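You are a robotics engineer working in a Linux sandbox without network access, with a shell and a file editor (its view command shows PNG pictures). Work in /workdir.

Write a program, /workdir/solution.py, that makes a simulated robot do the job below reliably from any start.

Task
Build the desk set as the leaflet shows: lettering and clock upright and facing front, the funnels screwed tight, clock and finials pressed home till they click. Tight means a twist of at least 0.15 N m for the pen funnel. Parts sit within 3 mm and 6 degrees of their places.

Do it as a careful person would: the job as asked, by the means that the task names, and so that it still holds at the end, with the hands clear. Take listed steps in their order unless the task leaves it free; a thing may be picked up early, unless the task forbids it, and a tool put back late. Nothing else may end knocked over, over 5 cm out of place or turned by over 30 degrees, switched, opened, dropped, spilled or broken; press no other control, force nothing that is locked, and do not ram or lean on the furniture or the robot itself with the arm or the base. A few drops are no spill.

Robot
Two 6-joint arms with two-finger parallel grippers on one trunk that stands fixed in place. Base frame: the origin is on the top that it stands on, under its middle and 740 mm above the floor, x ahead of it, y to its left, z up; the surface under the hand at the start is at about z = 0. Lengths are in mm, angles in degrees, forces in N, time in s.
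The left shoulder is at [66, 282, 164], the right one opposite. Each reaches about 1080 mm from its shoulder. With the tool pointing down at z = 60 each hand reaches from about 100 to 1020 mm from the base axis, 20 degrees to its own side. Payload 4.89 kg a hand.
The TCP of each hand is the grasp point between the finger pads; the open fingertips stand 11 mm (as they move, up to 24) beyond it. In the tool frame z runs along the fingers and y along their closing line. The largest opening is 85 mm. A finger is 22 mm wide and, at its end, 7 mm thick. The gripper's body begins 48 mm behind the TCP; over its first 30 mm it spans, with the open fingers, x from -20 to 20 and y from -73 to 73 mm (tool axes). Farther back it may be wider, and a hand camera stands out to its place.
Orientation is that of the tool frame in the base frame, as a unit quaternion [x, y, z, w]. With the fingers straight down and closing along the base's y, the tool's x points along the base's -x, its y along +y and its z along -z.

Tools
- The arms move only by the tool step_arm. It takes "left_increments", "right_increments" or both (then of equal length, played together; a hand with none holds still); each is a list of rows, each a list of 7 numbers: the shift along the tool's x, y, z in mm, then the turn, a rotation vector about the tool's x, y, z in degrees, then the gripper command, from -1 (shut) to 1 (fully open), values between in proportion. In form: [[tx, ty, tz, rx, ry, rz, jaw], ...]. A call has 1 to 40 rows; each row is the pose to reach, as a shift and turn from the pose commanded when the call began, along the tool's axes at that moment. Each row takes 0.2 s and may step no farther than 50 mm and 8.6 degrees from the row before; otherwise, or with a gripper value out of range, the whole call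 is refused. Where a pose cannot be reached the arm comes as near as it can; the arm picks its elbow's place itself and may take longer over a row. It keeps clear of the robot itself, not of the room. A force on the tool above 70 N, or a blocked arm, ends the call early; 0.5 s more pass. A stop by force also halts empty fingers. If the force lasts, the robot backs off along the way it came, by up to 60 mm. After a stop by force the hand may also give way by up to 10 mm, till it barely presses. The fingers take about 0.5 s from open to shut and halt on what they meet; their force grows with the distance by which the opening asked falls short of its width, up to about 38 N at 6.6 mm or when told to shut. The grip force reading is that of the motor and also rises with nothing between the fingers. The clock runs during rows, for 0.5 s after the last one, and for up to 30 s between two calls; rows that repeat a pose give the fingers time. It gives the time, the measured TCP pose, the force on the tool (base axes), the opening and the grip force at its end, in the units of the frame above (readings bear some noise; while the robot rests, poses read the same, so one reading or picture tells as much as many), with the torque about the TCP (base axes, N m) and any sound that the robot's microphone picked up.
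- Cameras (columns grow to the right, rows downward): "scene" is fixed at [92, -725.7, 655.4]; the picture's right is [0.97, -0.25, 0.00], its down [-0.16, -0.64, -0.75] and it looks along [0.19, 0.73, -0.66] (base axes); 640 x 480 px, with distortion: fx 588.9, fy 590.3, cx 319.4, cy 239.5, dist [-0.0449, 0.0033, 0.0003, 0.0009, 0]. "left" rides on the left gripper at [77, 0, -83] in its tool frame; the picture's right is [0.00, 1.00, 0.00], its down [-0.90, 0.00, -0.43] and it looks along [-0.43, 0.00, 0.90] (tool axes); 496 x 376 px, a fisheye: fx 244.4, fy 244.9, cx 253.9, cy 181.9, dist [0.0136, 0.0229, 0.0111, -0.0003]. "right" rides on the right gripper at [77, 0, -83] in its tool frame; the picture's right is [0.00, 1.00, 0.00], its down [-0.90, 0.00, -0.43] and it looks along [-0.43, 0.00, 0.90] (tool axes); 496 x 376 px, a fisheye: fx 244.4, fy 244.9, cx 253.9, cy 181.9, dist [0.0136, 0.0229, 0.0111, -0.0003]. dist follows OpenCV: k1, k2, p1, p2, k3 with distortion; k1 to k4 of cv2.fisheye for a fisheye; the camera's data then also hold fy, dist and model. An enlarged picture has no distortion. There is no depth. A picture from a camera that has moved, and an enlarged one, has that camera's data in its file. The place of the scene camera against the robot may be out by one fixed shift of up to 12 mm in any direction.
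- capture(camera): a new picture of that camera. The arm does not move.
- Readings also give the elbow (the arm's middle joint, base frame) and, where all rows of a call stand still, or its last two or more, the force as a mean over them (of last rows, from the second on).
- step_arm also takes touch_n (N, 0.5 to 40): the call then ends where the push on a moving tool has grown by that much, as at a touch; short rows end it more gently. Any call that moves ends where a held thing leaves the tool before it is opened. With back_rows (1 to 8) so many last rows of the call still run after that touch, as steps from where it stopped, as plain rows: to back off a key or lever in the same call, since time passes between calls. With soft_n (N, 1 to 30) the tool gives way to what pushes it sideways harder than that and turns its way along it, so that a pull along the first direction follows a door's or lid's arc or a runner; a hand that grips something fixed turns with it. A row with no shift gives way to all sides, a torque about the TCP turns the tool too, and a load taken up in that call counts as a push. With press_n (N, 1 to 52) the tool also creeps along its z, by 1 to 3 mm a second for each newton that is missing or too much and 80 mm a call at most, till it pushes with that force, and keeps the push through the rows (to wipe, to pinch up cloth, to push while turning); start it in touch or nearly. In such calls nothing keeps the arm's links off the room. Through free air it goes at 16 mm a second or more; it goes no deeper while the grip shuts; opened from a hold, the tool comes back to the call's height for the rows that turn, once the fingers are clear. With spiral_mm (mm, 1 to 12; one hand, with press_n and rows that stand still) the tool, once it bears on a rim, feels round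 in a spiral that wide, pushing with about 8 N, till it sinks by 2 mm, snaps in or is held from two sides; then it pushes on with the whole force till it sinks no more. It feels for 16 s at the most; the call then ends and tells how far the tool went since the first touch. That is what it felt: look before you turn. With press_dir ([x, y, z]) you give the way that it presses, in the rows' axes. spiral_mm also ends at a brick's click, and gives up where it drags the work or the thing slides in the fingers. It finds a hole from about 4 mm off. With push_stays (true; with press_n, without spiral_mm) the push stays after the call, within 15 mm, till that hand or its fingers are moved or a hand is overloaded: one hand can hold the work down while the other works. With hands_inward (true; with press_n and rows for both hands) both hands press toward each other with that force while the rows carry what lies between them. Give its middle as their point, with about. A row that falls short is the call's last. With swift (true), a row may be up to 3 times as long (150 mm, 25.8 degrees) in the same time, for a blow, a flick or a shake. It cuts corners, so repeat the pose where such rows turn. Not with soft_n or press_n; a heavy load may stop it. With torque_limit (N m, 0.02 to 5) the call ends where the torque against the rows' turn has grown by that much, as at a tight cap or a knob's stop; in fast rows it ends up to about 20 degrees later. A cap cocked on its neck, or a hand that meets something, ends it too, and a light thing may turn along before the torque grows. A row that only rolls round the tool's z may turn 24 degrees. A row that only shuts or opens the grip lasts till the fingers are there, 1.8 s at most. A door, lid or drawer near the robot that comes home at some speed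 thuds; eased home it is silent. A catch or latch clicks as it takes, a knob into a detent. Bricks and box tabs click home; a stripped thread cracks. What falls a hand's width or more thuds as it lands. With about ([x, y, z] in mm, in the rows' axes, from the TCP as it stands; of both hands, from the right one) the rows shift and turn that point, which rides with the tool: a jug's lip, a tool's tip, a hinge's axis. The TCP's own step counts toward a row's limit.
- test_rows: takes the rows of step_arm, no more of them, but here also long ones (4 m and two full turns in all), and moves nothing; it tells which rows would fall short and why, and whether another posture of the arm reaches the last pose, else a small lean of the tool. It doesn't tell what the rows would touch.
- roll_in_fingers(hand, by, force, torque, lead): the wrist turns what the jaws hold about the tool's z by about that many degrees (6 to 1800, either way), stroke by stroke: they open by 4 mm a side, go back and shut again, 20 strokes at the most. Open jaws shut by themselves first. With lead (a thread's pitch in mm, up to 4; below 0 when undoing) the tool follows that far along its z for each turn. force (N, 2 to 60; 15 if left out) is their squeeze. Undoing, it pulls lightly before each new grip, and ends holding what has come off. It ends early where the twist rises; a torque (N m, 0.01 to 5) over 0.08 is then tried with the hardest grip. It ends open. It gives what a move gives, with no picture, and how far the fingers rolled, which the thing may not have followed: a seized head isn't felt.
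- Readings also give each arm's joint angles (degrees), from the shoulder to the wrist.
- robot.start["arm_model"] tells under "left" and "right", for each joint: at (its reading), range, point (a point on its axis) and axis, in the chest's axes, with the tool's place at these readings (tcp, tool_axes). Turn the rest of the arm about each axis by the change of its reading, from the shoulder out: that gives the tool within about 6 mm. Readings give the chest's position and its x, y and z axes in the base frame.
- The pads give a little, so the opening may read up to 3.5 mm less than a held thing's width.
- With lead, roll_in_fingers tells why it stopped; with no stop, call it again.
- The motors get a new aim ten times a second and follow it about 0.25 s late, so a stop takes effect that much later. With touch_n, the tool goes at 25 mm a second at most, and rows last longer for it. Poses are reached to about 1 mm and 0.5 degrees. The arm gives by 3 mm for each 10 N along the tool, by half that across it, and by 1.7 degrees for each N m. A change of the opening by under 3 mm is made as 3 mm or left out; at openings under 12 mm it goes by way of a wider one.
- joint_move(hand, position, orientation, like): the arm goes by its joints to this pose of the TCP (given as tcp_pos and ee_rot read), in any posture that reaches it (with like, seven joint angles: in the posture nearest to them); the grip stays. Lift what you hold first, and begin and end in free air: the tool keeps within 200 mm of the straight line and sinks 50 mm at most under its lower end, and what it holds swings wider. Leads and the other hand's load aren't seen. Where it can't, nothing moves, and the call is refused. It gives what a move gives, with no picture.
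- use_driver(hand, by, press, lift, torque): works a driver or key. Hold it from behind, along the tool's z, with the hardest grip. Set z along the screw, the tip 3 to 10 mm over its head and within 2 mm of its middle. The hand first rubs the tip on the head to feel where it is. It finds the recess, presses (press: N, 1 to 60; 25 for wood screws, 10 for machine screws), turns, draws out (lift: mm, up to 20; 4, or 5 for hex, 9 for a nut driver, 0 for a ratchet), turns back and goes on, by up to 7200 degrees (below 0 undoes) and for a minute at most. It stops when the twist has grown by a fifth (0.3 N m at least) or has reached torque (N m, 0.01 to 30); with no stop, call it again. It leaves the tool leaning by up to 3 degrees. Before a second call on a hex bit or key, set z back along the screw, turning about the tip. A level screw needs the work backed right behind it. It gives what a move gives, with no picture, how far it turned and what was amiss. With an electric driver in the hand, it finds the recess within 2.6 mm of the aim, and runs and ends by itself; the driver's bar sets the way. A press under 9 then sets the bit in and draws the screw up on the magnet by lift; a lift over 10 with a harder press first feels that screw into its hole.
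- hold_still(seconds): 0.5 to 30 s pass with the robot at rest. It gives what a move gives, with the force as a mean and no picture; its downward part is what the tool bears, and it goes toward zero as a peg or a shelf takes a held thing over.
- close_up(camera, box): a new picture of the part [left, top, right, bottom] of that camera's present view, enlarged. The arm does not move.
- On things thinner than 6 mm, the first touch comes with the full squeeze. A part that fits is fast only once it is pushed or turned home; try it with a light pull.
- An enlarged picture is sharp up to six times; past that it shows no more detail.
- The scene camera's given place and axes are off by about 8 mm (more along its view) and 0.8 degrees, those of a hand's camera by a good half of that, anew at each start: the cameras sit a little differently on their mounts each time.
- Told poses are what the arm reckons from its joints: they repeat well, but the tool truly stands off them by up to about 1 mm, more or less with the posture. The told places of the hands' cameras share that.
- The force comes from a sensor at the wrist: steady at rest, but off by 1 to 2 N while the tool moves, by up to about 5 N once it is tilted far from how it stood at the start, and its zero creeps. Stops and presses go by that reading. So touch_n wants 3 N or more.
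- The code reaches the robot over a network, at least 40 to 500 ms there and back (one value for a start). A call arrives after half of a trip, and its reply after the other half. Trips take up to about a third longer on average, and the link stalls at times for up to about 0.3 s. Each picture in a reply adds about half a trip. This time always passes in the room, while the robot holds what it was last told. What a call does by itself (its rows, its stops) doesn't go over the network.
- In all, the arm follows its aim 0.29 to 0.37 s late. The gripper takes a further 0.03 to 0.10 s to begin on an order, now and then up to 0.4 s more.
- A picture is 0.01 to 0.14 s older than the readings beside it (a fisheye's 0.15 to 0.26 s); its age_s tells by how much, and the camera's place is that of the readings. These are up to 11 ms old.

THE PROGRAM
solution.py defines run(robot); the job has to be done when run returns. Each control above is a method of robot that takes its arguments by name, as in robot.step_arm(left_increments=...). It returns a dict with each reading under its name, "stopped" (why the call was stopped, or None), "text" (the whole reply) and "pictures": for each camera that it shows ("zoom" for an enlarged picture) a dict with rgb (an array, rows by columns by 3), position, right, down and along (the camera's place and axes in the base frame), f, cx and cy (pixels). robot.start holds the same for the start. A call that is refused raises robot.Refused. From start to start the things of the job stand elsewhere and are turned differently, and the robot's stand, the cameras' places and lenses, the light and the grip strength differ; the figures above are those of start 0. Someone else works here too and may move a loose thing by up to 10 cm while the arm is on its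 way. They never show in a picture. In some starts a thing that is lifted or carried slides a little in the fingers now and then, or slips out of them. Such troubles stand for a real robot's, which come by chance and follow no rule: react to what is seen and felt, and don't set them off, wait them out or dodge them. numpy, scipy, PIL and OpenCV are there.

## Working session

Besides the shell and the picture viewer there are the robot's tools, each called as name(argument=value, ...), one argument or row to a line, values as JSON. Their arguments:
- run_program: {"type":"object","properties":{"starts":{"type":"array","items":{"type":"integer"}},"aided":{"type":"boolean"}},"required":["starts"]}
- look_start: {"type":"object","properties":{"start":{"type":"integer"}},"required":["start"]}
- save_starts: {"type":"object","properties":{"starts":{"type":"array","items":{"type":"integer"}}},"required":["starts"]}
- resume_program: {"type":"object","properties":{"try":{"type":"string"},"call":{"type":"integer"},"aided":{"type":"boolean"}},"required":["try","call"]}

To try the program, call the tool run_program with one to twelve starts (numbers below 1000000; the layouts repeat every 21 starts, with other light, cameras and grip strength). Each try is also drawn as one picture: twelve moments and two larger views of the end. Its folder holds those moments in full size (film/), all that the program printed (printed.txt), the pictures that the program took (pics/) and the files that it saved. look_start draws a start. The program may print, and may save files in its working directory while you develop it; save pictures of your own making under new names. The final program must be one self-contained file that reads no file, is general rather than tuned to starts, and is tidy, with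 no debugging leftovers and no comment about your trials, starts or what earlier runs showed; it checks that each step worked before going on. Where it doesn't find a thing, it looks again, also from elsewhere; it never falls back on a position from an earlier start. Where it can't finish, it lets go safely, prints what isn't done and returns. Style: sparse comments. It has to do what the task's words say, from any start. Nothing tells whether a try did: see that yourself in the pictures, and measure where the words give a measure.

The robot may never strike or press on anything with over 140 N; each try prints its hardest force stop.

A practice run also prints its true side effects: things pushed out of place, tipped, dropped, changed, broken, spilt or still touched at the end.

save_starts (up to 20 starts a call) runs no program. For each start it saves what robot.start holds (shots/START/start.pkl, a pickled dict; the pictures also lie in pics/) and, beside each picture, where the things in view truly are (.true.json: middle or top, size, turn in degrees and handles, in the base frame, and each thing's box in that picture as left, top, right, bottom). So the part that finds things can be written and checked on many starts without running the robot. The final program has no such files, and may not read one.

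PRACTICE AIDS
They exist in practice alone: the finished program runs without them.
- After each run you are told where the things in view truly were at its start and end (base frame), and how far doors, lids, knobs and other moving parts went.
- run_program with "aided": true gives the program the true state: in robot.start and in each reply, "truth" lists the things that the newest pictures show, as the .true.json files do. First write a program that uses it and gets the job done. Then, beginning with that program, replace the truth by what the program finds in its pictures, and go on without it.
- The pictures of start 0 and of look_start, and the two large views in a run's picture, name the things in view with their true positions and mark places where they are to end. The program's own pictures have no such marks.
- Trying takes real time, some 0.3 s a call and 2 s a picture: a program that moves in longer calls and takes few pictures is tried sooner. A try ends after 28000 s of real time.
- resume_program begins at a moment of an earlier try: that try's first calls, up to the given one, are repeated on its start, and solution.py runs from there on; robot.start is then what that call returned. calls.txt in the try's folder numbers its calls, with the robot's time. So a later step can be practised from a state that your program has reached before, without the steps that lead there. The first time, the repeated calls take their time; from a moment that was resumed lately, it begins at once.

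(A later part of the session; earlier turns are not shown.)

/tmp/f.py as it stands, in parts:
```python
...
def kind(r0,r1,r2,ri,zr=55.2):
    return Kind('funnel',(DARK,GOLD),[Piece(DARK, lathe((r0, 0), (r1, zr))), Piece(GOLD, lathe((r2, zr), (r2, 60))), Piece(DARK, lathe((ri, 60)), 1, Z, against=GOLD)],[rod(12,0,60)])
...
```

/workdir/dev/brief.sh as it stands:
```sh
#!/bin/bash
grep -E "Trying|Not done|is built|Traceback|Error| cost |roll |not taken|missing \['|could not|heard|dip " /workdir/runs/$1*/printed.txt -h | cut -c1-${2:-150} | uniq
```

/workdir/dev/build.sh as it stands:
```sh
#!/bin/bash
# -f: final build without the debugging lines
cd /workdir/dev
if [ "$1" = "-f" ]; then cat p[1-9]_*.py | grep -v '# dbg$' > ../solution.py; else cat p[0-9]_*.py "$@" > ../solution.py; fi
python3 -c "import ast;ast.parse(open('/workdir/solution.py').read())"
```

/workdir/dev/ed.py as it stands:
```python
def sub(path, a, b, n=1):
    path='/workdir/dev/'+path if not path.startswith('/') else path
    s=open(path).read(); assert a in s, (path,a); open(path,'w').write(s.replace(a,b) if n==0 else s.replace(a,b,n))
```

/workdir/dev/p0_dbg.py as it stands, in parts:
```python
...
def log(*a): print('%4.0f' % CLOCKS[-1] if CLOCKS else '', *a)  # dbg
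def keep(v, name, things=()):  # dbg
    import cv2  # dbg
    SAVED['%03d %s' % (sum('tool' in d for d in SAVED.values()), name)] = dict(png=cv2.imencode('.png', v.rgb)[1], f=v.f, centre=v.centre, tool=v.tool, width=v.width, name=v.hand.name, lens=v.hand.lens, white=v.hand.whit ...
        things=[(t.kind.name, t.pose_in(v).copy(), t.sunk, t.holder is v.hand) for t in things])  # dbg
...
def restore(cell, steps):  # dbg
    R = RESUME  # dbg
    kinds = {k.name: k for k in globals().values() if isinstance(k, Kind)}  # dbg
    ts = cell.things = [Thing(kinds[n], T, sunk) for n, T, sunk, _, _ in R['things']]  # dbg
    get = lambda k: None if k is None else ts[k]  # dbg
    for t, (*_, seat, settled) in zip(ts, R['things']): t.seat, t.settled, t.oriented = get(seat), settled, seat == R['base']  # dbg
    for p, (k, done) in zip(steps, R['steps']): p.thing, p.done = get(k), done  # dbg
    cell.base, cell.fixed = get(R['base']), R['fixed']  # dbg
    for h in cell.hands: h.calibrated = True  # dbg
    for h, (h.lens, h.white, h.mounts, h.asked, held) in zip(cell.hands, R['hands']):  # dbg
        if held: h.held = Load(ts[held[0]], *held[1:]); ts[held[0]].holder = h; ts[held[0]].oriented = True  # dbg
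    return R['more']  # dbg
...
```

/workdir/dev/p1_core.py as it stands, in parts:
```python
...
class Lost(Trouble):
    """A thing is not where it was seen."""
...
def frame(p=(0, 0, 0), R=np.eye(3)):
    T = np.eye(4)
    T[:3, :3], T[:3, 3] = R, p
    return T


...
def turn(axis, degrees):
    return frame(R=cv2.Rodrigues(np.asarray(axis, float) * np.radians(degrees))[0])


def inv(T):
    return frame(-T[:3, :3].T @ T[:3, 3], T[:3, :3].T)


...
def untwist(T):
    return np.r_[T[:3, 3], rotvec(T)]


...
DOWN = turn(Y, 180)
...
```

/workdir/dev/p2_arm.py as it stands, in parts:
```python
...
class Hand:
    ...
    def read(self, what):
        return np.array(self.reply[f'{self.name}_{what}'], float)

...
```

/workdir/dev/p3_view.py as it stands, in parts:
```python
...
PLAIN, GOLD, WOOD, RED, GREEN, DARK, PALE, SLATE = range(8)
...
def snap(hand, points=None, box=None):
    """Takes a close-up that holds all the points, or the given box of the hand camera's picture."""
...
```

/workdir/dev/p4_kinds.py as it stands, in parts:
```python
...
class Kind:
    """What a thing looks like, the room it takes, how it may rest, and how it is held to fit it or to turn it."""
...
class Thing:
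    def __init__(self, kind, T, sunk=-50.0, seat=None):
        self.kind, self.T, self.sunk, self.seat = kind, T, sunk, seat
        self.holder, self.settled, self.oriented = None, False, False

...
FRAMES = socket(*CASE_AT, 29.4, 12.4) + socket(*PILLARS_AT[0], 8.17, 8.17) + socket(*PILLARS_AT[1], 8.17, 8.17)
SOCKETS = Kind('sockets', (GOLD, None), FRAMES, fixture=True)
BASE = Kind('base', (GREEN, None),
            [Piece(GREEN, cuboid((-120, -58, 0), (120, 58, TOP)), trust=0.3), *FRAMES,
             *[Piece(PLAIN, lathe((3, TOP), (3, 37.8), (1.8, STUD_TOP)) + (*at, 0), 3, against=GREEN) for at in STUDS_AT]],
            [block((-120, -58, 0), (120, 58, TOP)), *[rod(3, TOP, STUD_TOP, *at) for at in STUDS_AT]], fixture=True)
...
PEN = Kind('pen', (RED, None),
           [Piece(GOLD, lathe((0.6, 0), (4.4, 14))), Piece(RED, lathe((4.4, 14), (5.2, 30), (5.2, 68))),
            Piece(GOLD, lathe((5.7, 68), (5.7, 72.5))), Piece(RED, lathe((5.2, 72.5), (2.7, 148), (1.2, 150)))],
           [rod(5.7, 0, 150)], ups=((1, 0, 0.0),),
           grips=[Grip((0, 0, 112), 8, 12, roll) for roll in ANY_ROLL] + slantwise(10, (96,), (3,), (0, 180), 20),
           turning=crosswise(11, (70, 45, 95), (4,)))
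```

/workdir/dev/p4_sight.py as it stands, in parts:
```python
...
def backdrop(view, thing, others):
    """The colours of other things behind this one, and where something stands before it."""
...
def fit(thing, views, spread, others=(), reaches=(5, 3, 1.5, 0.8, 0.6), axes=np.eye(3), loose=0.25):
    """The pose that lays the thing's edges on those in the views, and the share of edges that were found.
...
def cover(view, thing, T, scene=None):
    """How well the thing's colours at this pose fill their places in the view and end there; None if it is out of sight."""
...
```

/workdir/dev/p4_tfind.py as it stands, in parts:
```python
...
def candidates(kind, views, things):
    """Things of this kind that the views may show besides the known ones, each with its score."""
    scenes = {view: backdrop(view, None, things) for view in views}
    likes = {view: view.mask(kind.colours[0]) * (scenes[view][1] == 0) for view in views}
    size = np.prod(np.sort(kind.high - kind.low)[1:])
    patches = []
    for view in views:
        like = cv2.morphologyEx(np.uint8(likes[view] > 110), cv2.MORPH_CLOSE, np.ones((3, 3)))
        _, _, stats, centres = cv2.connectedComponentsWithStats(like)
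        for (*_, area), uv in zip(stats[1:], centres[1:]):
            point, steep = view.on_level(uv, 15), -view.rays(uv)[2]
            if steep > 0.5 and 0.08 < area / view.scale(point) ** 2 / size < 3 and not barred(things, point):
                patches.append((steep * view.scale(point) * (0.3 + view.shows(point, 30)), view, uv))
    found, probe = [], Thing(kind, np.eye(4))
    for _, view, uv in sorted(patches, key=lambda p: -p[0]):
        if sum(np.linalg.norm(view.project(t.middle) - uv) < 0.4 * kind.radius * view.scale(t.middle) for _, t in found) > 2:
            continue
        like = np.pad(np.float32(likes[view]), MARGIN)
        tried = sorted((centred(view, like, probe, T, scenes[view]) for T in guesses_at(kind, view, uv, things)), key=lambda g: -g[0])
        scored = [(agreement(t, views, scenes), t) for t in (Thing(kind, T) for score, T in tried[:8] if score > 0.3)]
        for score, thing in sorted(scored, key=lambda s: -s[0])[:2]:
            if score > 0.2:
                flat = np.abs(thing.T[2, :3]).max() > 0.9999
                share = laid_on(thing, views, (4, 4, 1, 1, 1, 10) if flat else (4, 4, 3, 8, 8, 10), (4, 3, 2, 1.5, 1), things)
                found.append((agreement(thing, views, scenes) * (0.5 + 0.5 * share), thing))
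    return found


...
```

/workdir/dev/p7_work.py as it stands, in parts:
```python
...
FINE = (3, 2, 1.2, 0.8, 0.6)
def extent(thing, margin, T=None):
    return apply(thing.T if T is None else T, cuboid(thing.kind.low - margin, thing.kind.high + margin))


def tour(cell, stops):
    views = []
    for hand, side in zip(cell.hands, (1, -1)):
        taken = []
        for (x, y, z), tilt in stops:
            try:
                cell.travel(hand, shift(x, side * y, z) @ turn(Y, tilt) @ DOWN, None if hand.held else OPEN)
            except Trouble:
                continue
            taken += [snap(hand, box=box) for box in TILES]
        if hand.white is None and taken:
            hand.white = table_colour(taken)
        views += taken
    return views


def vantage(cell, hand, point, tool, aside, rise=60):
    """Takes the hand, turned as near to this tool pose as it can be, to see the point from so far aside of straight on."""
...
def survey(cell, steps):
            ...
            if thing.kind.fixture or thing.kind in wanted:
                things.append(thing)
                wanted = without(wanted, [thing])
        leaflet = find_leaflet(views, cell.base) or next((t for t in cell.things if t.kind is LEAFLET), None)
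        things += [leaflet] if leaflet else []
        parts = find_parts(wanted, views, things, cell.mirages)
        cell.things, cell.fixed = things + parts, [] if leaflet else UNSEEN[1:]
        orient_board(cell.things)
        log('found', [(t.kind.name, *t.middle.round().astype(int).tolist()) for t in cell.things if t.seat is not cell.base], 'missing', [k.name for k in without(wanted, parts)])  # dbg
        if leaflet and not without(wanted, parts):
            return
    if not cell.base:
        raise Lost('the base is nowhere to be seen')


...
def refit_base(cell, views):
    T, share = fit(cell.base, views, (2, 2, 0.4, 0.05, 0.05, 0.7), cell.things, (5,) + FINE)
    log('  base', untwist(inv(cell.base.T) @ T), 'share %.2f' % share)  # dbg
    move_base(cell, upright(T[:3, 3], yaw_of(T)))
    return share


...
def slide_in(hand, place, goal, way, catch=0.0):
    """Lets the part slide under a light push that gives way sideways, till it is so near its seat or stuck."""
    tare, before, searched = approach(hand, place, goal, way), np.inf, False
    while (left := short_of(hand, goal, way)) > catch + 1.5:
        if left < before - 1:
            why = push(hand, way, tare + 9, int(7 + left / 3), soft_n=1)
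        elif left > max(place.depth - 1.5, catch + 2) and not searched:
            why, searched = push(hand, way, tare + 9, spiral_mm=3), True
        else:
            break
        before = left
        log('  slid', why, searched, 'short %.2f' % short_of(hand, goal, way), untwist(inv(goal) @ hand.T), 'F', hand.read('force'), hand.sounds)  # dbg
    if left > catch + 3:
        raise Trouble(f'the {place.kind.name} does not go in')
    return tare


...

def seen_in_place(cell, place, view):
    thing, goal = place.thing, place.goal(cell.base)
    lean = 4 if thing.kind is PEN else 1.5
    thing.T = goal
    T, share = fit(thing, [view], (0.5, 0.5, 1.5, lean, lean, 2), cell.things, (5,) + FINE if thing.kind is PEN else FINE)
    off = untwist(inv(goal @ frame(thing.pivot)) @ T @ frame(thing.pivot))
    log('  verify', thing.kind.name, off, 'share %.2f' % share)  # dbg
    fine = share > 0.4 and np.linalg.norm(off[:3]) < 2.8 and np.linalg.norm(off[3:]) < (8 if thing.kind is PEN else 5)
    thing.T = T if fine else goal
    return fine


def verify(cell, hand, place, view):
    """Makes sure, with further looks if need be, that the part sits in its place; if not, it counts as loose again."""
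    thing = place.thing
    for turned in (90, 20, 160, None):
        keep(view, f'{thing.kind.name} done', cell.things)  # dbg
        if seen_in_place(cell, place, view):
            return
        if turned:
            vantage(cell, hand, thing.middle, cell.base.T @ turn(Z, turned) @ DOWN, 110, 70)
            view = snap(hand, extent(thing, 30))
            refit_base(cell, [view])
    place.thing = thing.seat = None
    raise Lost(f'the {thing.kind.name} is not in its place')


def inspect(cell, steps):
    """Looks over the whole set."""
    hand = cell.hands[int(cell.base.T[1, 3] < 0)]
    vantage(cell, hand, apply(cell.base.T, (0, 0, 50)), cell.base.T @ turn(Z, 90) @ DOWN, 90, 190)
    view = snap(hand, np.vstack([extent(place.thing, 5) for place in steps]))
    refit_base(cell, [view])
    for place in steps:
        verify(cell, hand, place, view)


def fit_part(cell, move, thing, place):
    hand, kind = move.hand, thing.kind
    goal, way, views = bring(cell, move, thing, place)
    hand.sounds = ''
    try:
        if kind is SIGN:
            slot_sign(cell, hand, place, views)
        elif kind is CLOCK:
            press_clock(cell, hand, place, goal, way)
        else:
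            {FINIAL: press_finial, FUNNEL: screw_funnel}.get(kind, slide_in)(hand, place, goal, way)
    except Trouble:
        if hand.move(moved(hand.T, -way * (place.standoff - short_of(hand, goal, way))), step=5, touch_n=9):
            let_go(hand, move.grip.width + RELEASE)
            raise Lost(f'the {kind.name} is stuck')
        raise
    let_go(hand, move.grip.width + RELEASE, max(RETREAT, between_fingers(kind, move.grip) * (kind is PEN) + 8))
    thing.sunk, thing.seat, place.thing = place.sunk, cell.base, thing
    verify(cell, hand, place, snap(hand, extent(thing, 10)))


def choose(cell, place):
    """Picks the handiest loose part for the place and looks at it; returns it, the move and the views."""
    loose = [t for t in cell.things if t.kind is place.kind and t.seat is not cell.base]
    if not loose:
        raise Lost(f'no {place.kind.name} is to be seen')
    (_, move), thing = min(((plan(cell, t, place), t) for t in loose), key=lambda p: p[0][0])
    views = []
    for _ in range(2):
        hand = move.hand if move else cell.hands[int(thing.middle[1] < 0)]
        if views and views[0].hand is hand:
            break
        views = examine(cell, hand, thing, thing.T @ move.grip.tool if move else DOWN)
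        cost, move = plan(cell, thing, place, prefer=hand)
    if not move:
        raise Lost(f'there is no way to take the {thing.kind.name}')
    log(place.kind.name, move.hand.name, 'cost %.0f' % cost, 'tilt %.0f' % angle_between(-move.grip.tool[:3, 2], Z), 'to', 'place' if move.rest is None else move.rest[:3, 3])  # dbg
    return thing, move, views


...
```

```bash
cd /workdir && python3 - <<'E'
import sys; sys.path.insert(0,'dev')
from ed import sub
sub('p4_kinds.py',"SOCKETS = Kind('sockets', (GOLD, None), FRAMES, fixture=True)","SOCKETS = Kind('sockets', (GOLD, None), FRAMES)")
sub('p4_kinds.py',"self.holder, self.settled, self.oriented = None, False, False","self.holder, self.settled, self.oriented, self.fitted = None, False, False, False")
sub('p4_tfind.py',"    scenes = {view: backdrop(view, None, things) for view in views}\n","    sockets = [Thing(SOCKETS, t.T) for t in things if t.kind is BASE]\n    scenes = {view: backdrop(view, None, things + sockets) for view in views}\n")
sub('p7_work.py',"if t.kind is place.kind and t.seat is not cell.base]","if t.kind is place.kind and not t.fitted]")
sub('p7_work.py',"for t in cell.things if t.seat is not cell.base], 'missing'","for t in cell.things if not t.fitted], 'missing'")
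sub('p7_work.py',"    thing.sunk, thing.seat, place.thing = place.sunk, cell.base, thing\n","    thing.sunk, thing.seat, thing.fitted, place.thing = place.sunk, cell.base, True, thing\n")
sub('p7_work.py',"        views += taken\n","        views += taken\n        for v in taken: keep(v, 'survey')  # dbg\n")
sub('p7_work.py',"left > max(place.depth - 1.5, catch + 2)","left > max(place.depth - 2.5, catch + 2)")
sub('p0_dbg.py',"t.seat, t.settled, t.oriented = get(seat), settled, seat == R['base']","t.seat, t.settled, t.oriented, t.fitted = get(seat), settled, seat == R['base'], seat == R['base']")
s=open('dev/p7_work.py').read()
a=s.index('def seen_in_place'); b=s.index('def inspect(')
s=s[:a]+'''def seen_in_place(cell, place, view):
    """Whether the view shows the part in its place; None if it doesn't tell."""
    thing, goal = place.thing, place.goal(cell.base)
    lean = 4 if thing.kind is PEN else 1.5
    thing.T = goal
    T, share = fit(thing, [view], (0.5, 0.5, 1.5, lean, lean, 2), cell.things, (5,) + FINE if thing.kind is PEN else FINE)
    off = untwist(inv(goal @ frame(thing.pivot)) @ T @ frame(thing.pivot))
    colour = cover(view, thing, goal, backdrop(view, thing, cell.things))
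    log('  verify', thing.kind.name, off, 'share %.2f' % share, 'cover', colour and round(colour, 2))  # dbg
    if share < 0.4:
        return False if colour is not None and colour < 0.3 else None
    fine = np.linalg.norm(off[:3]) < 2.8 and np.linalg.norm(off[3:]) < (8 if thing.kind is PEN else 5)
    thing.T = T if fine else goal
    return bool(fine)


def verify(cell, hand, place, view, checked=False):
    """Makes sure, with further looks if need be, that the part sits in its place; if not, it counts as loose again."""
    thing, answers = place.thing, []
    for turned in (90, 20, 160, None):
        keep(view, f'{thing.kind.name} done', cell.things)  # dbg
        answers.append(seen_in_place(cell, place, view))
        if answers[-1] or checked and turned is None and answers.count(False) < 2:
            return
        if turned:
            vantage(cell, hand, thing.middle, cell.base.T @ turn(Z, turned) @ DOWN, 110, 70)
            view = snap(hand, extent(thing, 30))
            refit_base(cell, [view])
    place.thing, thing.fitted = None, False
    raise Lost(f'the {thing.kind.name} is not in its place')


'''+s[b:]
s=s.replace("        verify(cell, hand, place, view)\n","        verify(cell, hand, place, view, checked=True)\n")
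open('dev/p7_work.py','w').write(s)
E
dev/build.sh; grep -n "cell.things" dev/p7_work.py | grep -n "seat is" 
```

```text
(no output)
```

run_program(
  starts=[2,5,8,14],
)

```text
start 2: the program ran to its end; ended at 1198 s after 480 calls; force stops 0; side effects: none; picture: runs/028_start2/film.png
truly, at the start (base frame, mm): marble base middle [195.0, -114.0, 20.0], turned -172.0 degrees; brass rosette middle [185.0, -295.0, 5.0], turned 91.0 degrees; desk pen middle [320.0, 114.0, 81.0], turned -101.0 degrees; slotted pillar middle [172.0, 143.0, 51.0], turned -101.0 degrees; brass rosette middle [474.0, -328.0, 5.0], turned 110.0 degrees; desk pen middle [312.0, 60.0, 81.0], turned -101.0 degrees; slotted pillar middle [162.0, 88.0, 51.0], turned 169.0 degrees; engraved sign middle [241.0, 102.0, 41.0], turned -101.0 degrees; clock case middle [406.0, -58.0, 11.0], turned -40.0 degrees; pen funnel middle [399.0, -233.0, 42.0], turned -83.0 degrees; ball finial middle [250.0, -232.0, 20.0], turned 22.0 degrees; pen funnel middle [405.0, -289.0, 42.0], turned -83.0 degrees; ball finial middle [266.0, -305.0, 25.0], turned -83.0 degrees; clock insert middle [401.0, 88.0, 9.0], turned -78.0 degrees; desk set leaflet middle [597.0, 18.0, 133.0], turned -88.0 degrees; pen refill middle [400.0, -572.0, 55.0], turned -90.0 degrees
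truly, at the end (base frame, mm): marble base middle [194.0, -115.0, 20.0], turned -173.0 degrees; brass rosette middle [109.0, -144.0, 27.0], turned 92.0 degrees; desk pen middle [110.0, -144.0, 122.0], turned -143.0 degrees; slotted pillar middle [144.0, -87.0, 39.0], turned 7.0 degrees; brass rosette middle [284.0, -123.0, 27.0], turned 151.0 degrees; desk pen middle [285.0, -123.0, 122.0], turned -113.0 degrees; slotted pillar middle [236.0, -76.0, 39.0], turned -173.0 degrees; engraved sign middle [190.0, -82.0, 43.0], turned -173.0 degrees; clock case middle [198.0, -141.0, 56.0], turned -174.0 degrees; pen funnel middle [284.0, -123.0, 61.0], turned -99.0 degrees; ball finial middle [144.0, -87.0, 75.0], turned 104.0 degrees; pen funnel middle [109.0, -143.0, 61.0], turned -128.0 degrees; ball finial middle [236.0, -76.0, 75.0], turned -75.0 degrees; clock insert middle [196.0, -129.0, 72.0], turned -174.0 degrees; pen barrel middle [279.0, -519.0, 49.0], turned -90.0 degrees; pen barrel middle [239.0, -519.0, 49.0], turned -90.0 degrees

1138   pre-grasp [ 0.01 -0.16 -0.32 -0.02  0.01  0.09] share 0.92
1144   feel None left 0.06 off [-0.61  0.23 -0.06  0.12 -0.19 -0.24] F [1.1 0.1 0.2] 
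1146   width 8.6 30.6 F [1.  0.3 0.2]
1149 ckpt 456 held pen
1152   base [-1.24 -0.12 -0.27  0.    0.01  0.34] share 0.92
1152   host [-0.43  0.11 -0.03  0.31  1.19  0.02] share 1.00
1154   load [ 0.22 -0.36  0.25  0.36  0.76 -0.  ] share 0.85 8.6
1154   base [-0.02  0.17 -0.14 -0.    0.   -0.14] share 0.77
1154   host [ 0.25 -0.16  0.08 -0.19  0.83  0.07] share 0.91
1157   above [-0.    0.04 -0.17 -0.4   0.33 -0.51]
1159   above [ 0.02  0.18  0.03  0.11 -0.1   0.2 ]
1164   slid None False short 0.37 [ 0.19  0.44 -0.37  0.33 -0.39  0.2 ] F [ 1.  -0.7  7. ] 
1168   verify pen [-0.52 -0.01 -0.23 -0.82 -0.54 -0.1 ] share 0.52 cover 0.19
1183   base [ 0.65  2.38  0.08 -0.   -0.   -0.23] share 0.70
1183   verify clock case [ 0.03 -0.1  -0.69  1.24 -0.07 -0.41] share 0.73 cover 0.77
1183   verify clock [ 0.03 -0.24  0.3  -1.36  0.35 -0.15] share 0.46 cover 0.23
1183   verify pillar [-0.4  -0.49 -0.2   1.18 -0.96  0.18] share 0.17 cover None
1185   base [-0.07 -1.54  0.26  0.   -0.01  0.2 ] share 0.56
1185   verify pillar [ 0.41 -0.07  0.05 -0.13 -1.12  0.65] share 0.48 cover 0.38
1185   verify pillar [-0.19  0.24 -0.05 -0.93 -0.74 -0.1 ] share 0.08 cover None
1188   base [ 0.13 -0.13  0.29  0.    0.01 -0.21] share 0.60
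1188   verify pillar [-0.16  0.03  0.11  0.19 -0.06 -0.06] share 0.55 cover 0.39
1188   verify sign [ 0.21 -0.53 -0.37 -0.   -0.7  -0.28] share 0.69 cover -0.01
1188   verify finial [ 0.33 -0.5  -1.55  0.25  0.45  0.03] share 0.92 cover 0.88
1188   verify finial [-0.33  0.54 -0.48 -0.48 -0.35 -0.07] share 0.83 cover 0.81
1188   verify rosette [-0.23 -0.1   0.38 -0.02 -0.   -0.1 ] share 0.33 cover None
1191   base [ 0.31 -0.74  0.25 -0.   -0.    0.02] share 0.76
1191   verify rosette [-0.49  0.29  1.07  1.04 -0.36 -0.02] share 0.89 cover 0.82
1191   verify rosette [ 0.12  1.3   3.02 -1.31  0.42  0.28] share 0.92 cover 0.74
1193   base [-0.51 -0.13  0.23 -0.   -0.    0.15] share 1.00
1193   verify rosette [ 0.01  0.39  1.34  0.89 -0.16  0.2 ] share 0.91 cover 0.82
1193   verify funnel [ 0.2   0.52 -0.16 -0.88 -0.9   0.03] share 0.83 cover 0.23
1193   verify funnel [ 0.51  0.29  0.79 -0.89  0.61  0.2 ] share 0.72 cover 0.12
1193   verify pen [ 0.17 -0.43 -1.56 -1.29 -1.25 -0.12] share 0.94 cover 0.67
1193   verify pen [-0.07 -0.03 -0.28  0.41 -1.69 -0.01] share 0.86 cover 0.44
The desk set is built.

start 5: the program ran to its end; ended at 906 s after 448 calls; force stops 0; side effects: none; picture: runs/028_start5/film.png
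truly, at the start (base frame, mm): marble base middle [215.0, -80.0, 20.0], turned -91.0 degrees; brass rosette middle [81.0, -107.0, 5.0], turned 173.0 degrees; desk pen middle [345.0, 190.0, 81.0], turned -85.0 degrees; slotted pillar middle [195.0, 180.0, 51.0], turned -85.0 degrees; brass rosette middle [-26.0, -202.0, 5.0], turned 178.0 degrees; desk pen middle [351.0, 136.0, 81.0], turned -85.0 degrees; slotted pillar middle [200.0, 124.0, 51.0], turned -175.0 degrees; engraved sign middle [272.0, 158.0, 41.0], turned -85.0 degrees; clock case middle [362.0, -31.0, 11.0], turned 151.0 degrees; pen funnel middle [304.0, -288.0, 42.0], turned -73.0 degrees; ball finial middle [170.0, -328.0, 25.0], turned -73.0 degrees; pen funnel middle [320.0, -341.0, 42.0], turned -73.0 degrees; ball finial middle [171.0, -383.0, 19.0], turned -172.0 degrees; clock insert middle [182.0, 301.0, 9.0], turned -132.0 degrees; desk set leaflet middle [565.0, -18.0, 133.0], turned -87.0 degrees; pen barrel middle [349.0, -519.0, 49.0], turned -90.0 degrees
truly, at the end (base frame, mm): marble base middle [215.0, -80.0, 20.0], turned -91.0 degrees; brass rosette middle [81.0, -107.0, 5.0], turned 173.0 degrees; desk pen middle [345.0, 190.0, 81.0], turned -85.0 degrees; slotted pillar middle [180.0, -126.0, 39.0], turned 89.0 degrees; brass rosette middle [-26.0, -202.0, 5.0], turned 178.0 degrees; desk pen middle [351.0, 136.0, 81.0], turned -85.0 degrees; slotted pillar middle [181.0, -34.0, 39.0], turned -91.0 degrees; engraved sign middle [181.0, -80.0, 43.0], turned -91.0 degrees; clock case middle [241.0, -80.0, 56.0], turned -91.0 degrees; pen funnel middle [304.0, -288.0, 42.0], turned -73.0 degrees; ball finial middle [181.0, -34.0, 75.0], turned -56.0 degrees; pen funnel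 middle [320.0, -341.0, 42.0], turned -73.0 degrees; ball finial middle [171.0, -383.0, 19.0], turned -172.0 degrees; clock insert middle [229.0, -80.0, 72.0], turned -91.0 degrees; pen barrel middle [269.0, -519.0, 49.0], turned -90.0 degrees; pen barrel middle [309.0, -519.0, 49.0], turned -90.0 degrees
e the finial.
 708 found [('base', 215, -81, 19), ('rack', 272, 157, 18), ('pen', 345, 189, 81), ('pen', 350, 135, 81), ('board', 243, -332, 6), ("neighbour's work", 272, -524, 18), ("neighbour's work", 272, 648, 18), ('leaflet', 499, -148, 42), ('rosette', 81, -108, 5), ('rosette', -26, -202, 5), ('finial', 170, -385, 18), ('funnel', 303, -288, 42), ('funnel', 319, -340, 41)] missing []
 708 ckpt 353 finial
 731   examined finial right [0.99, 0.98, 0.98, 0.98] [1.13 1.36 0.99]
 731   at [ 171.5  -383.37   19.89] axis [-0.28  0.96 -0.05] yaw 106.2 share 0.99 True
Trying again: there is no way to take the finial.
 759 found [('base', 214, -81, 19), ('rack', 272, 157, 18), ('pen', 345, 189, 81), ('pen', 350, 135, 81), ('board', 243, -332, 6), ("neighbour's work", 268, -520, 18), ("neighbour's work", 272, 648, 18), ('leaflet', 499, -148, 42), ('rosette', -26, -202, 5), ('rosette', 81, -108, 5), ('funnel', 303, -288, 42), ('finial', 170, -385, 19), ('funnel', 319, -340, 42)] missing []
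 759 ckpt 383 finial
 786   examined finial right [0.97, 0.98, 0.99, 0.98] [1.45 1.54 1.08]
 786   at [ 171.68 -383.06   19.86] axis [-0.28  0.96 -0.05] yaw 106.2 share 0.98 True
Trying again: there is no way to take the finial.
 814 found [('base', 214, -81, 20), ('rack', 272, 157, 18), ('pen', 344, 189, 81), ('pen', 350, 135, 81), ('board', 243, -332, 6), ("neighbour's work", 272, -524, 18), ("neighbour's work", 272, 648, 18), ('leaflet', 500, -148, 42), ('rosette', -27, -202, 5), ('rosette', 81, -108, 5), ('finial', 171, -384, 19), ('funnel', 303, -288, 42), ('funnel', 320, -340, 42)] missing []
 814 ckpt 413 finial
 844   examined finial right [0.98, 0.98, 0.99, 0.99] [0.94 0.89 0.69]
 844   at [ 171.53 -383.29   19.91] axis [-0.28  0.96 -0.05] yaw 106.2 share 0.99 True
Trying again: there is no way to take the finial.
 871 found [('base', 215, -81, 20), ('rack', 272, 157, 18), ('pen', 345, 190, 81), ('pen', 350, 135, 81), ('board', 243, -332, 6), ("neighbour's work", 268, -520, 18), ("neighbour's work", 272, 648, 18), ('leaflet', 500, -149, 42), ('rosette', -26, -202, 5), ('rosette', 81, -108, 5), ('finial', 170, -385, 18), ('funnel', 303, -288, 42), ('funnel', 319, -340, 41)] missing []
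 871 ckpt 443 finial
 901   examined finial right [0.97, 0.98, 0.98, 0.98] [1.26 1.92 1.64]
 901   at [ 171.67 -383.23   19.89] axis [-0.28  0.96 -0.05] yaw 106.2 share 0.99 True
Trying again: there is no way to take the finial.
Not done: finial, rosette, rosette, funnel, funnel, pen, pen.

start 8: the program ran to its end; ended at 1258 s after 531 calls; force stops 0; side effects: none; picture: runs/028_start8/film.png
truly, at the start (base frame, mm): marble base middle [193.0, -59.0, 20.0], turned 86.0 degrees; brass rosette middle [381.0, -363.0, 14.0], turned -98.0 degrees; desk pen middle [388.0, 242.0, 81.0], turned -70.0 degrees; slotted pillar middle [247.0, 192.0, 51.0], turned -70.0 degrees; brass rosette middle [166.0, -310.0, 5.0], turned 95.0 degrees; desk pen middle [409.0, 191.0, 81.0], turned -70.0 degrees; slotted pillar middle [266.0, 139.0, 51.0], turned -160.0 degrees; engraved sign middle [327.0, 191.0, 41.0], turned -70.0 degrees; clock case middle [340.0, -104.0, 11.0], turned 19.0 degrees; pen funnel middle [423.0, -264.0, 42.0], turned -78.0 degrees; ball finial middle [286.0, -294.0, 25.0], turned -78.0 degrees; pen funnel middle [435.0, -319.0, 42.0], turned -78.0 degrees; ball finial middle [286.0, -364.0, 19.0], turned -155.0 degrees; clock insert middle [438.0, 31.0, 9.0], turned 10.0 degrees; desk set leaflet middle [604.0, -127.0, 133.0], turned -94.0 degrees; pen refill middle [399.0, -572.0, 55.0], turned -90.0 degrees
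truly, at the end (base frame, mm): marble base middle [192.0, -59.0, 20.0], turned 86.0 degrees; brass rosette middle [180.0, 31.0, 27.0], turned -37.0 degrees; desk pen middle [181.0, 29.0, 122.0], turned -110.0 degrees; slotted pillar middle [229.0, -16.0, 39.0], turned -94.0 degrees; brass rosette middle [167.0, -146.0, 27.0], turned 90.0 degrees; desk pen middle [168.0, -145.0, 122.0], turned -124.0 degrees; slotted pillar middle [223.0, -107.0, 39.0], turned 86.0 degrees; engraved sign middle [226.0, -61.0, 43.0], turned 86.0 degrees; clock case middle [166.0, -57.0, 56.0], turned 86.0 degrees; pen funnel middle [168.0, -146.0, 61.0], turned -107.0 degrees; ball finial middle [223.0, -107.0, 75.0], turned -69.0 degrees; pen funnel middle [180.0, 30.0, 61.0], turned -36.0 degrees; ball finial middle [229.0, -16.0, 75.0], turned 71.0 degrees; clock insert middle [178.0, -58.0, 72.0], turned 86.0 degrees; pen barrel middle [279.0, -519.0, 49.0], turned -90.0 degrees; pen barrel middle [319.0, -519.0, 49.0], turned -90.0 degrees
 [-0.22  0.18 -0.27  0.    0.    0.02] share 0.89
1210   host [ 0.06 -0.06 -0.06 -0.15 -0.12  0.02] share 1.00
1212   load [ 0.14  0.22 -0.7   0.3   0.21 -0.01] share 0.85 8.8
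1212   base [-0.48  0.34 -0.19  0.    0.    0.03] share 0.85
1212   host [ 0.32  0.04  0.02 -0.13 -0.43  0.1 ] share 0.91
1214   above [ 0.07 -0.2  -0.24  0.12 -0.22  0.19]
1216   above [-0.18 -0.32 -0.24 -0.3   0.18  0.19]
1221   slid None False short 1.84 [-0.37  0.7  -1.83 -0.3   0.18  0.19] F [ 0.1  0.6 10.7] 
1223   slid None False short 1.84 [-0.03  0.48 -1.83 -0.42 -0.04  0.19] F [ 0.3 -0.3  8.4] 
1227   verify pen [ 0.32 -0.06  0.5   0.78 -0.81 -0.3 ] share 0.78 cover 0.28
1237   base [ 0.25  1.5   0.   -0.    0.    0.16] share 0.90
1237   verify clock case [ 0.15  0.04 -0.23  0.07  0.12  0.65] share 0.79 cover 0.78
1237   verify clock [-0.03 -0.09  0.16 -0.23 -0.22 -0.03] share 0.40 cover 0.12
1239   base [ 0.05 -0.17  0.44  0.   -0.   -0.08] share 0.90
1239   verify clock [-0.15  0.71  0.28 -0.54 -0.09  0.04] share 0.60 cover 0.33
1239   verify pillar [ 0.05  0.05 -0.   -0.14  0.15  0.  ] share 0.08 cover None
1241   base [-0.26  0.78  0.   -0.   -0.    0.09] share 0.94
1241   verify pillar [-0.82 -0.27 -0.48  0.1   1.01 -1.67] share 0.75 cover 0.44
1241   verify pillar [-0.17  0.22 -0.06 -0.86 -0.67 -0.1 ] share 0.08 cover None
1243   base [-0.1  -0.5   0.02  0.    0.01 -0.07] share 0.79
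1243   verify pillar [ 0.97  0.05  0.34  0.65 -1.67 -1.8 ] share 0.50 cover 0.4
1243   verify sign [ 0.    0.32  0.81  3.19  0.04 -0.5 ] share 0.94 cover 0.29
1243   verify finial [-0.26 -0.31 -0.09  0.31 -0.25  0.19] share 0.75 cover 0.87
1243   verify finial [ 0.18  0.77 -1.97 -0.68  0.15 -0.08] share 0.75 cover 0.87
1243   verify rosette [ 0.01  0.02  0.3   0.03 -0.04 -0.05] share 0.33 cover 0.88
1245   base [ 0.31 -0.24  0.44 -0.    0.    0.02] share 0.96
1245   verify rosette [-0.43  0.23  0.71 -0.56  0.12 -0.13] share 0.85 cover 0.92
1245   verify rosette [ 0.43 -0.49 -0.66 -0.03  0.01  0.06] share 0.08 cover None
1248   base [-0.2  -0.18 -0.21  0.    0.   -0.07] share 0.73
1248   verify rosette [0.8  0.1  0.5  0.1  0.11 0.6 ] share 0.92 cover 0.82
1248   verify funnel [-0.23  0.04 -0.05 -0.9  -0.75 -0.14] share 0.89 cover 0.17
1248   verify funnel [ 0.38  0.23  0.77 -0.86  0.73  0.08] share 0.78 cover 0.12
1248   verify pen [ 0.47 -0.2  -1.35 -0.38 -0.36 -0.05] share 0.86 cover 0.68
1248   verify pen [-0.42 -0.23 -1.54  0.64 -0.8   0.09] share 0.85 cover 0.57
The desk set is built.

start 14: the program ran to its end; ended at 1067 s after 458 calls; force stops 0; side effects: none; picture: runs/028_start14/film.png
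truly, at the start (base frame, mm): marble base middle [158.0, -128.0, 20.0], turned -81.0 degrees; brass rosette middle [331.0, -313.0, 14.0], turned -39.0 degrees; desk pen middle [321.0, 144.0, 81.0], turned -79.0 degrees; slotted pillar middle [173.0, 117.0, 51.0], turned -79.0 degrees; brass rosette middle [156.0, -301.0, 5.0], turned 77.0 degrees; desk pen middle [333.0, 91.0, 81.0], turned -79.0 degrees; slotted pillar middle [184.0, 62.0, 51.0], turned -169.0 degrees; engraved sign middle [253.0, 104.0, 41.0], turned -79.0 degrees; clock case middle [320.0, -221.0, 11.0], turned 68.0 degrees; pen funnel middle [419.0, -349.0, 23.0], turned -113.0 degrees; ball finial middle [283.0, -350.0, 25.0], turned -83.0 degrees; pen funnel middle [428.0, -389.0, 42.0], turned -83.0 degrees; ball finial middle [297.0, -387.0, 19.0], turned -110.0 degrees; clock insert middle [358.0, -76.0, 9.0], turned -35.0 degrees; pen barrel middle [359.0, -569.0, 49.0], turned -90.0 degrees; pen barrel middle [399.0, -569.0, 49.0], turned -90.0 degrees
truly, at the end (base frame, mm): marble base middle [158.0, -128.0, 20.0], turned -81.0 degrees; brass rosette middle [162.0, -38.0, 27.0], turned -31.0 degrees; desk pen middle [189.0, -210.0, 122.0], turned -113.0 degrees; slotted pillar middle [132.0, -179.0, 39.0], turned 99.0 degrees; brass rosette middle [189.0, -213.0, 27.0], turned 84.0 degrees; desk pen middle [163.0, -38.0, 122.0], turned -112.0 degrees; slotted pillar middle [117.0, -88.0, 39.0], turned -81.0 degrees; engraved sign middle [124.0, -133.0, 43.0], turned -81.0 degrees; clock case middle [183.0, -124.0, 56.0], turned -81.0 degrees; pen funnel middle [189.0, -212.0, 61.0], turned -74.0 degrees; ball finial middle [117.0, -88.0, 75.0], turned -75.0 degrees; pen funnel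 middle [162.0, -38.0, 61.0], turned -50.0 degrees; ball finial middle [132.0, -179.0, 75.0], turned -166.0 degrees; clock insert middle [172.0, -126.0, 72.0], turned -81.0 degrees; trim board middle [355.0, -369.0, 11.0], turned -83.0 degrees; pen barrel middle [279.0, -569.0, 49.0], turned -90.0 degrees
1.4  0.4] 
1025   width 8.9 28.4 F [ 0.4 -1.4  0.3]
1028 ckpt 434 held pen
1031   base [ 0.01 -0.05 -0.12  0.    0.    0.09] share 0.97
1031   host [ 0.01  0.05 -0.06  0.15 -0.05 -0.01] share 1.00
1033   load [ 0.25  0.07  0.3   0.18  0.5  -0.01] share 0.92 8.9
1033   base [ 0.15  0.16 -0.09  0.    0.   -0.03] share 0.97
1033   host [-0.01 -0.16 -0.   -0.15  0.2   0.07] share 0.88
1035   above [-0.1  -0.55 -0.11 -0.17 -0.06 -0.11]
1036   above [ 0.84  0.2  -0.01  0.45  0.16  0.4 ]
1041   slid None False short 0.70 [ 0.05  0.22 -0.7   0.45 -0.1   0.5 ] F [ 0.2 -1.3  9.2] 
1045   verify pen [-0.63 -0.26 -0.79 -0.41 -1.38  0.02] share 0.70 cover 0.21
1054   base [ 0.95  1.58  0.15 -0.   -0.   -0.23] share 0.84
1054   verify clock case [ 0.17 -0.12  0.02  1.35  0.21 -0.09] share 0.87 cover 0.79
1054   verify clock [ 0.02 -0.4   0.25 -1.25  0.02  0.29] share 0.74 cover 0.33
1054   verify pillar [-0.25 -0.35 -0.11  0.93 -0.68  0.18] share 0.08 cover None
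1056   base [-0.24 -0.79  0.05 -0.01  0.   -0.02] share 0.65
1056   verify pillar [-0.06 -0.03 -0.    0.02 -0.04 -0.05] share 0.92 cover 0.49
1056   verify pillar [-0.19  0.27 -0.05 -1.01 -0.71 -0.15] share 0.08 cover None
1058   base [ 0.3   0.55  0.05 -0.01 -0.01  0.07] share 0.78
1058   verify pillar [-0.33  0.13  0.05  0.11  0.49  0.52] share 0.63 cover 0.37
1058   verify sign [-0.29  0.08  0.2   0.    0.93  0.16] share 0.35 cover -0.01
1060   base [ 0.23 -0.56  0.26 -0.02 -0.   -0.22] share 0.95
1060   verify sign [ 0.27  0.63 -1.74 -0.15 -0.43 -0.13] share 0.78 cover 0.44
1060   verify finial [-0.38 -0.86 -1.11  0.83 -0.35 -0.11] share 0.75 cover 0.84
1060   verify finial [-0.37  0.85 -0.84  0.61  0.89 -0.13] share 0.83 cover 0.85
1060   verify rosette [-0.52 -0.57 -1.06  0.29 -0.29 -0.  ] share 0.17 cover None
1062   base [-0.17 -1.88  0.5  -0.    0.    0.05] share 0.99
1062   verify rosette [-0.18 -0.17 -0.13  0.03 -0.02  0.2 ] share 1.00 cover 0.89
1062   verify rosette [ 0.73  1.04  3.92 -1.1   0.89  0.21] share 1.00 cover None
1064   base [-0.58  0.93  0.21 -0.01 -0.01 -0.04] share 1.00
1064   verify rosette [ 0.76  0.12  0.56  1.12 -0.   -0.25] share 0.90 cover 0.82
1064   verify funnel [-0.07 -0.15 -0.85 -1.05 -0.69  0.15] share 0.76 cover 0.17
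1064   verify funnel [ 0.51 -0.09 -0.21 -0.98  0.76  0.11] share 0.88 cover 0.2
1064   verify pen [-0.2  -0.23  0.23 -0.37  0.43  0.08] share 0.93 cover 0.69
1064   verify pen [-0.19 -0.17 -0.42 -0.23 -1.68 -0.1 ] share 0.93 cover 0.29
The desk set is built.
```

```bash
cd /workdir; for s in 2 5 8 14; do echo "== $s"; dev/brief.sh 028_start$s/ 110 | grep -v "heard snap\|roll None\|dip None"; done; grep -h "slid " runs/02[78]*/printed.txt | grep -v "None False" | cut -c1-200
```

```text
== 2
== 5
== 8
== 14
 702   slid None True short 3.45 [ 1.95 -1.06 -3.33 -0.11 -0.25  1.05] F [-3.4  1.1  7.3] grep: /workdir/runs/028_start2/*/printed.txt: No such file or directory
grep: /workdir/runs/028_start5/*/printed.txt: No such file or directory
grep: /workdir/runs/028_start8/*/printed.txt: No such file or directory
grep: /workdir/runs/028_start14/*/printed.txt: No such file or directory
```

```bash
cd /workdir && ./py dev/show.py 028_start5 | tr ',' '\n' | grep -v survey | tr '\n' ',' | cut -c1-1500
```

```text
 '018 clock case', '019 clock case', '020 clock case pre', '021 clock case lay', '022 clock case', '023 clock case', '024 clock case pre', '025 clock case seat', '026 clock case near', '027 clock case done', '028 clock', '029 clock', '030 clock pre', '031 clock lay', '032 clock', '033 clock', '034 clock pre', '035 clock seat', '036 clock near', '037 clock done', '038 pillar', '039 pillar', '040 pillar pre', '041 pillar seat', '042 pillar near', '043 pillar done', '044 pillar', '045 pillar', '046 pillar pre', '047 pillar seat', '048 pillar near', '049 pillar done', '050 sign', '051 sign', '052 sign pre', '053 sign seat', '054 sign near', '055 sign corner', '056 sign corner', '057 sign corner', '058 sign corner', '059 sign corner', '060 sign done', '061 finial', '062 finial',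 '063 finial pre', '064 finial', '065 finial', '066 finial pre', '067 finial seat', '068 finial near', '069 finial done', '070 finial', '071 finial', '090 finial', '091 finial', '110 finial', '111 finial', '130 finial', '131 finial', '150 finial', '151 finial', '170 finial', '171 finial', '190 finial', '191 finial'],
```

```bash
cd /workdir && sed -i 's|runs/$1\*/printed.txt|runs/$1/printed.txt|' dev/brief.sh; for s in 2 5 8 14; do echo "== $s"; dev/brief.sh 028_start$s 110 | grep -v "heard snap\|roll None\|dip None"; done; ./py dev/show.py 028_start5 61,63,64,70,71
```

```text
== 2
 136 clock case left cost 58 tilt 45 to [416. -56.   0.]
Trying again: the clock case slipped.
 207 clock case right cost 101 tilt 90 to [387.72 -74.29  11.  ]
 244 clock case right cost 58 tilt 45 to [ 416. -108.    0.]
 285 clock case left cost 5 tilt 0 to place
 334 clock right cost 22 tilt 35 to place
 429 pillar left cost 4 tilt 0 to place
 473 pillar right cost 7 tilt 0 to place
 520 sign left cost 4 tilt 0 to place
 576 finial left cost 7 tilt 0 to place
 616 finial right cost 67 tilt 35 to [ 416. -108.    0.]
 659 finial right cost 5 tilt 0 to place
 716 rosette right cost 5 tilt 0 to place
 764 rosette left cost 6 tilt 0 to place
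 806 funnel right cost 5 tilt 0 to place
 935   roll the twist at the wrist rose to the torque asked for [ 1.61 -1.95  0.41 -0.34 -0.17 24.07] 35.3
 951 funnel left cost 9 tilt 0 to place
1088   roll the twist at the wrist rose to the torque asked for [ 1.66 -0.21  0.51 -0.38  1.16 28.83] 34.9
1099 pen left cost 4 tilt 0 to place
1136 pen left cost 5 tilt 0 to place
The desk set is built.
== 5
 138 clock case left cost 57 tilt 55 to [364. -30.   0.]
 172 clock case left cost 4 tilt 0 to place
 226 clock right cost 66 tilt 0 to [234. 308.   0.]
 271 clock left cost 15 tilt 63 to place
 350 pillar right cost 5 tilt 0 to place
 389 pillar right cost 10 tilt 0 to place
 431 sign right cost 6 tilt 0 to place
 504 finial left cost 17 tilt 0 to place
Trying again: a finger met something at the finial.
 530 finial left cost 16 tilt 0 to place
Trying again: there is no way to take the finial.
Not done: finial, rosette, rosette, funnel, funnel, pen, pen.
== 8
 128 clock case right cost 56 tilt 45 to [ 338. -108.    0.]
Trying again: the clock case has moved.
 183 clock case left cost 57 tilt 55 to [ 338. -160.    0.]
 220 clock case right cost 4 tilt 0 to place
 261 clock left cost 22 tilt 35 to place
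Trying again: the right hand was stopped on its way: right hand out of reach, approached as far as the arm can
 390 pillar left cost 5 tilt 0 to place
 442 pillar right cost 5 tilt 0 to place
 478 sign left cost 6 tilt 0 to place
 540 finial left cost 6 tilt 0 to place
 576 finial left cost 71 tilt 55 to [ 338. -160.    0.]
 614 finial right cost 4 tilt 0 to place
 673 rosette left cost 6 tilt 0 to place
 715 rosette right cost 64 tilt 30 to [ 338. -160.    0.]
 742 rosette right cost 4 tilt 0 to place
 751   not taken stopped in row 4 (right hand): the held thing left the tool; the commanded pose is now the me
Trying again: the rosette did not come with the fingers.
 758 rosette right cost 4 tilt 0 to place
 767   not taken stopped in row 5 (right hand): the held thing left the tool; the commanded pose is now the me
Trying again: the rosette did not come with the fingers.
 785 rosette right cost 4 tilt 0 to place
 831 funnel left cost 8 tilt 0 to place
 984   roll the twist at the wrist rose to the torque asked for [  -0.51    1.11    0.4    -1.33    0.45 -153.
 999 funnel right cost 8 tilt 0 to place
1128   roll the twist at the wrist rose to the torque asked for [ 1.77  1.21 -0.55  0.02  0.68 28.48] 34.7
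1143 pen left cost 6 tilt 0 to place
1192 pen left cost 5 tilt 0 to place
The desk set is built.
== 14
 127 clock case left cost 59 tilt 55 to [ 364. -212.    0.]
 174 clock case right cost 5 tilt 0 to place
 206 clock right cost 21 tilt 57 to place
 273 pillar left cost 4 tilt 0 to place
 316 pillar left cost 8 tilt 0 to place
 351 sign left cost 5 tilt 0 to place
 400 finial left cost 8 tilt 0 to place
 437 finial left cost 106 tilt 90 to [ 375.65 -207.76    8.43]
 471 finial left cost 59 tilt 45 to [ 364. -212.    0.]
 511 finial left cost 5 tilt 0 to place
 558 rosette right cost 4 tilt 0 to place
 604 rosette left cost 5 tilt 0 to place
 644 funnel right cost 8 tilt 0 to place
 770   roll the twist at the wrist rose to the torque asked for [  0.5   -0.24  -0.2   -0.63  -0.05 -16.1 ] 35
 783 funnel right cost 59 tilt 45 to [ 416. -212.    0.]
 824 funnel left cost 7 tilt 0 to place
 961   roll the twist at the wrist rose to the torque asked for [  0.34   0.79   0.58   0.07   0.49 -38.93] 35
 970 pen left cost 4 tilt 0 to place
1014 pen left cost 6 tilt 0 to place
The desk set is built.
```

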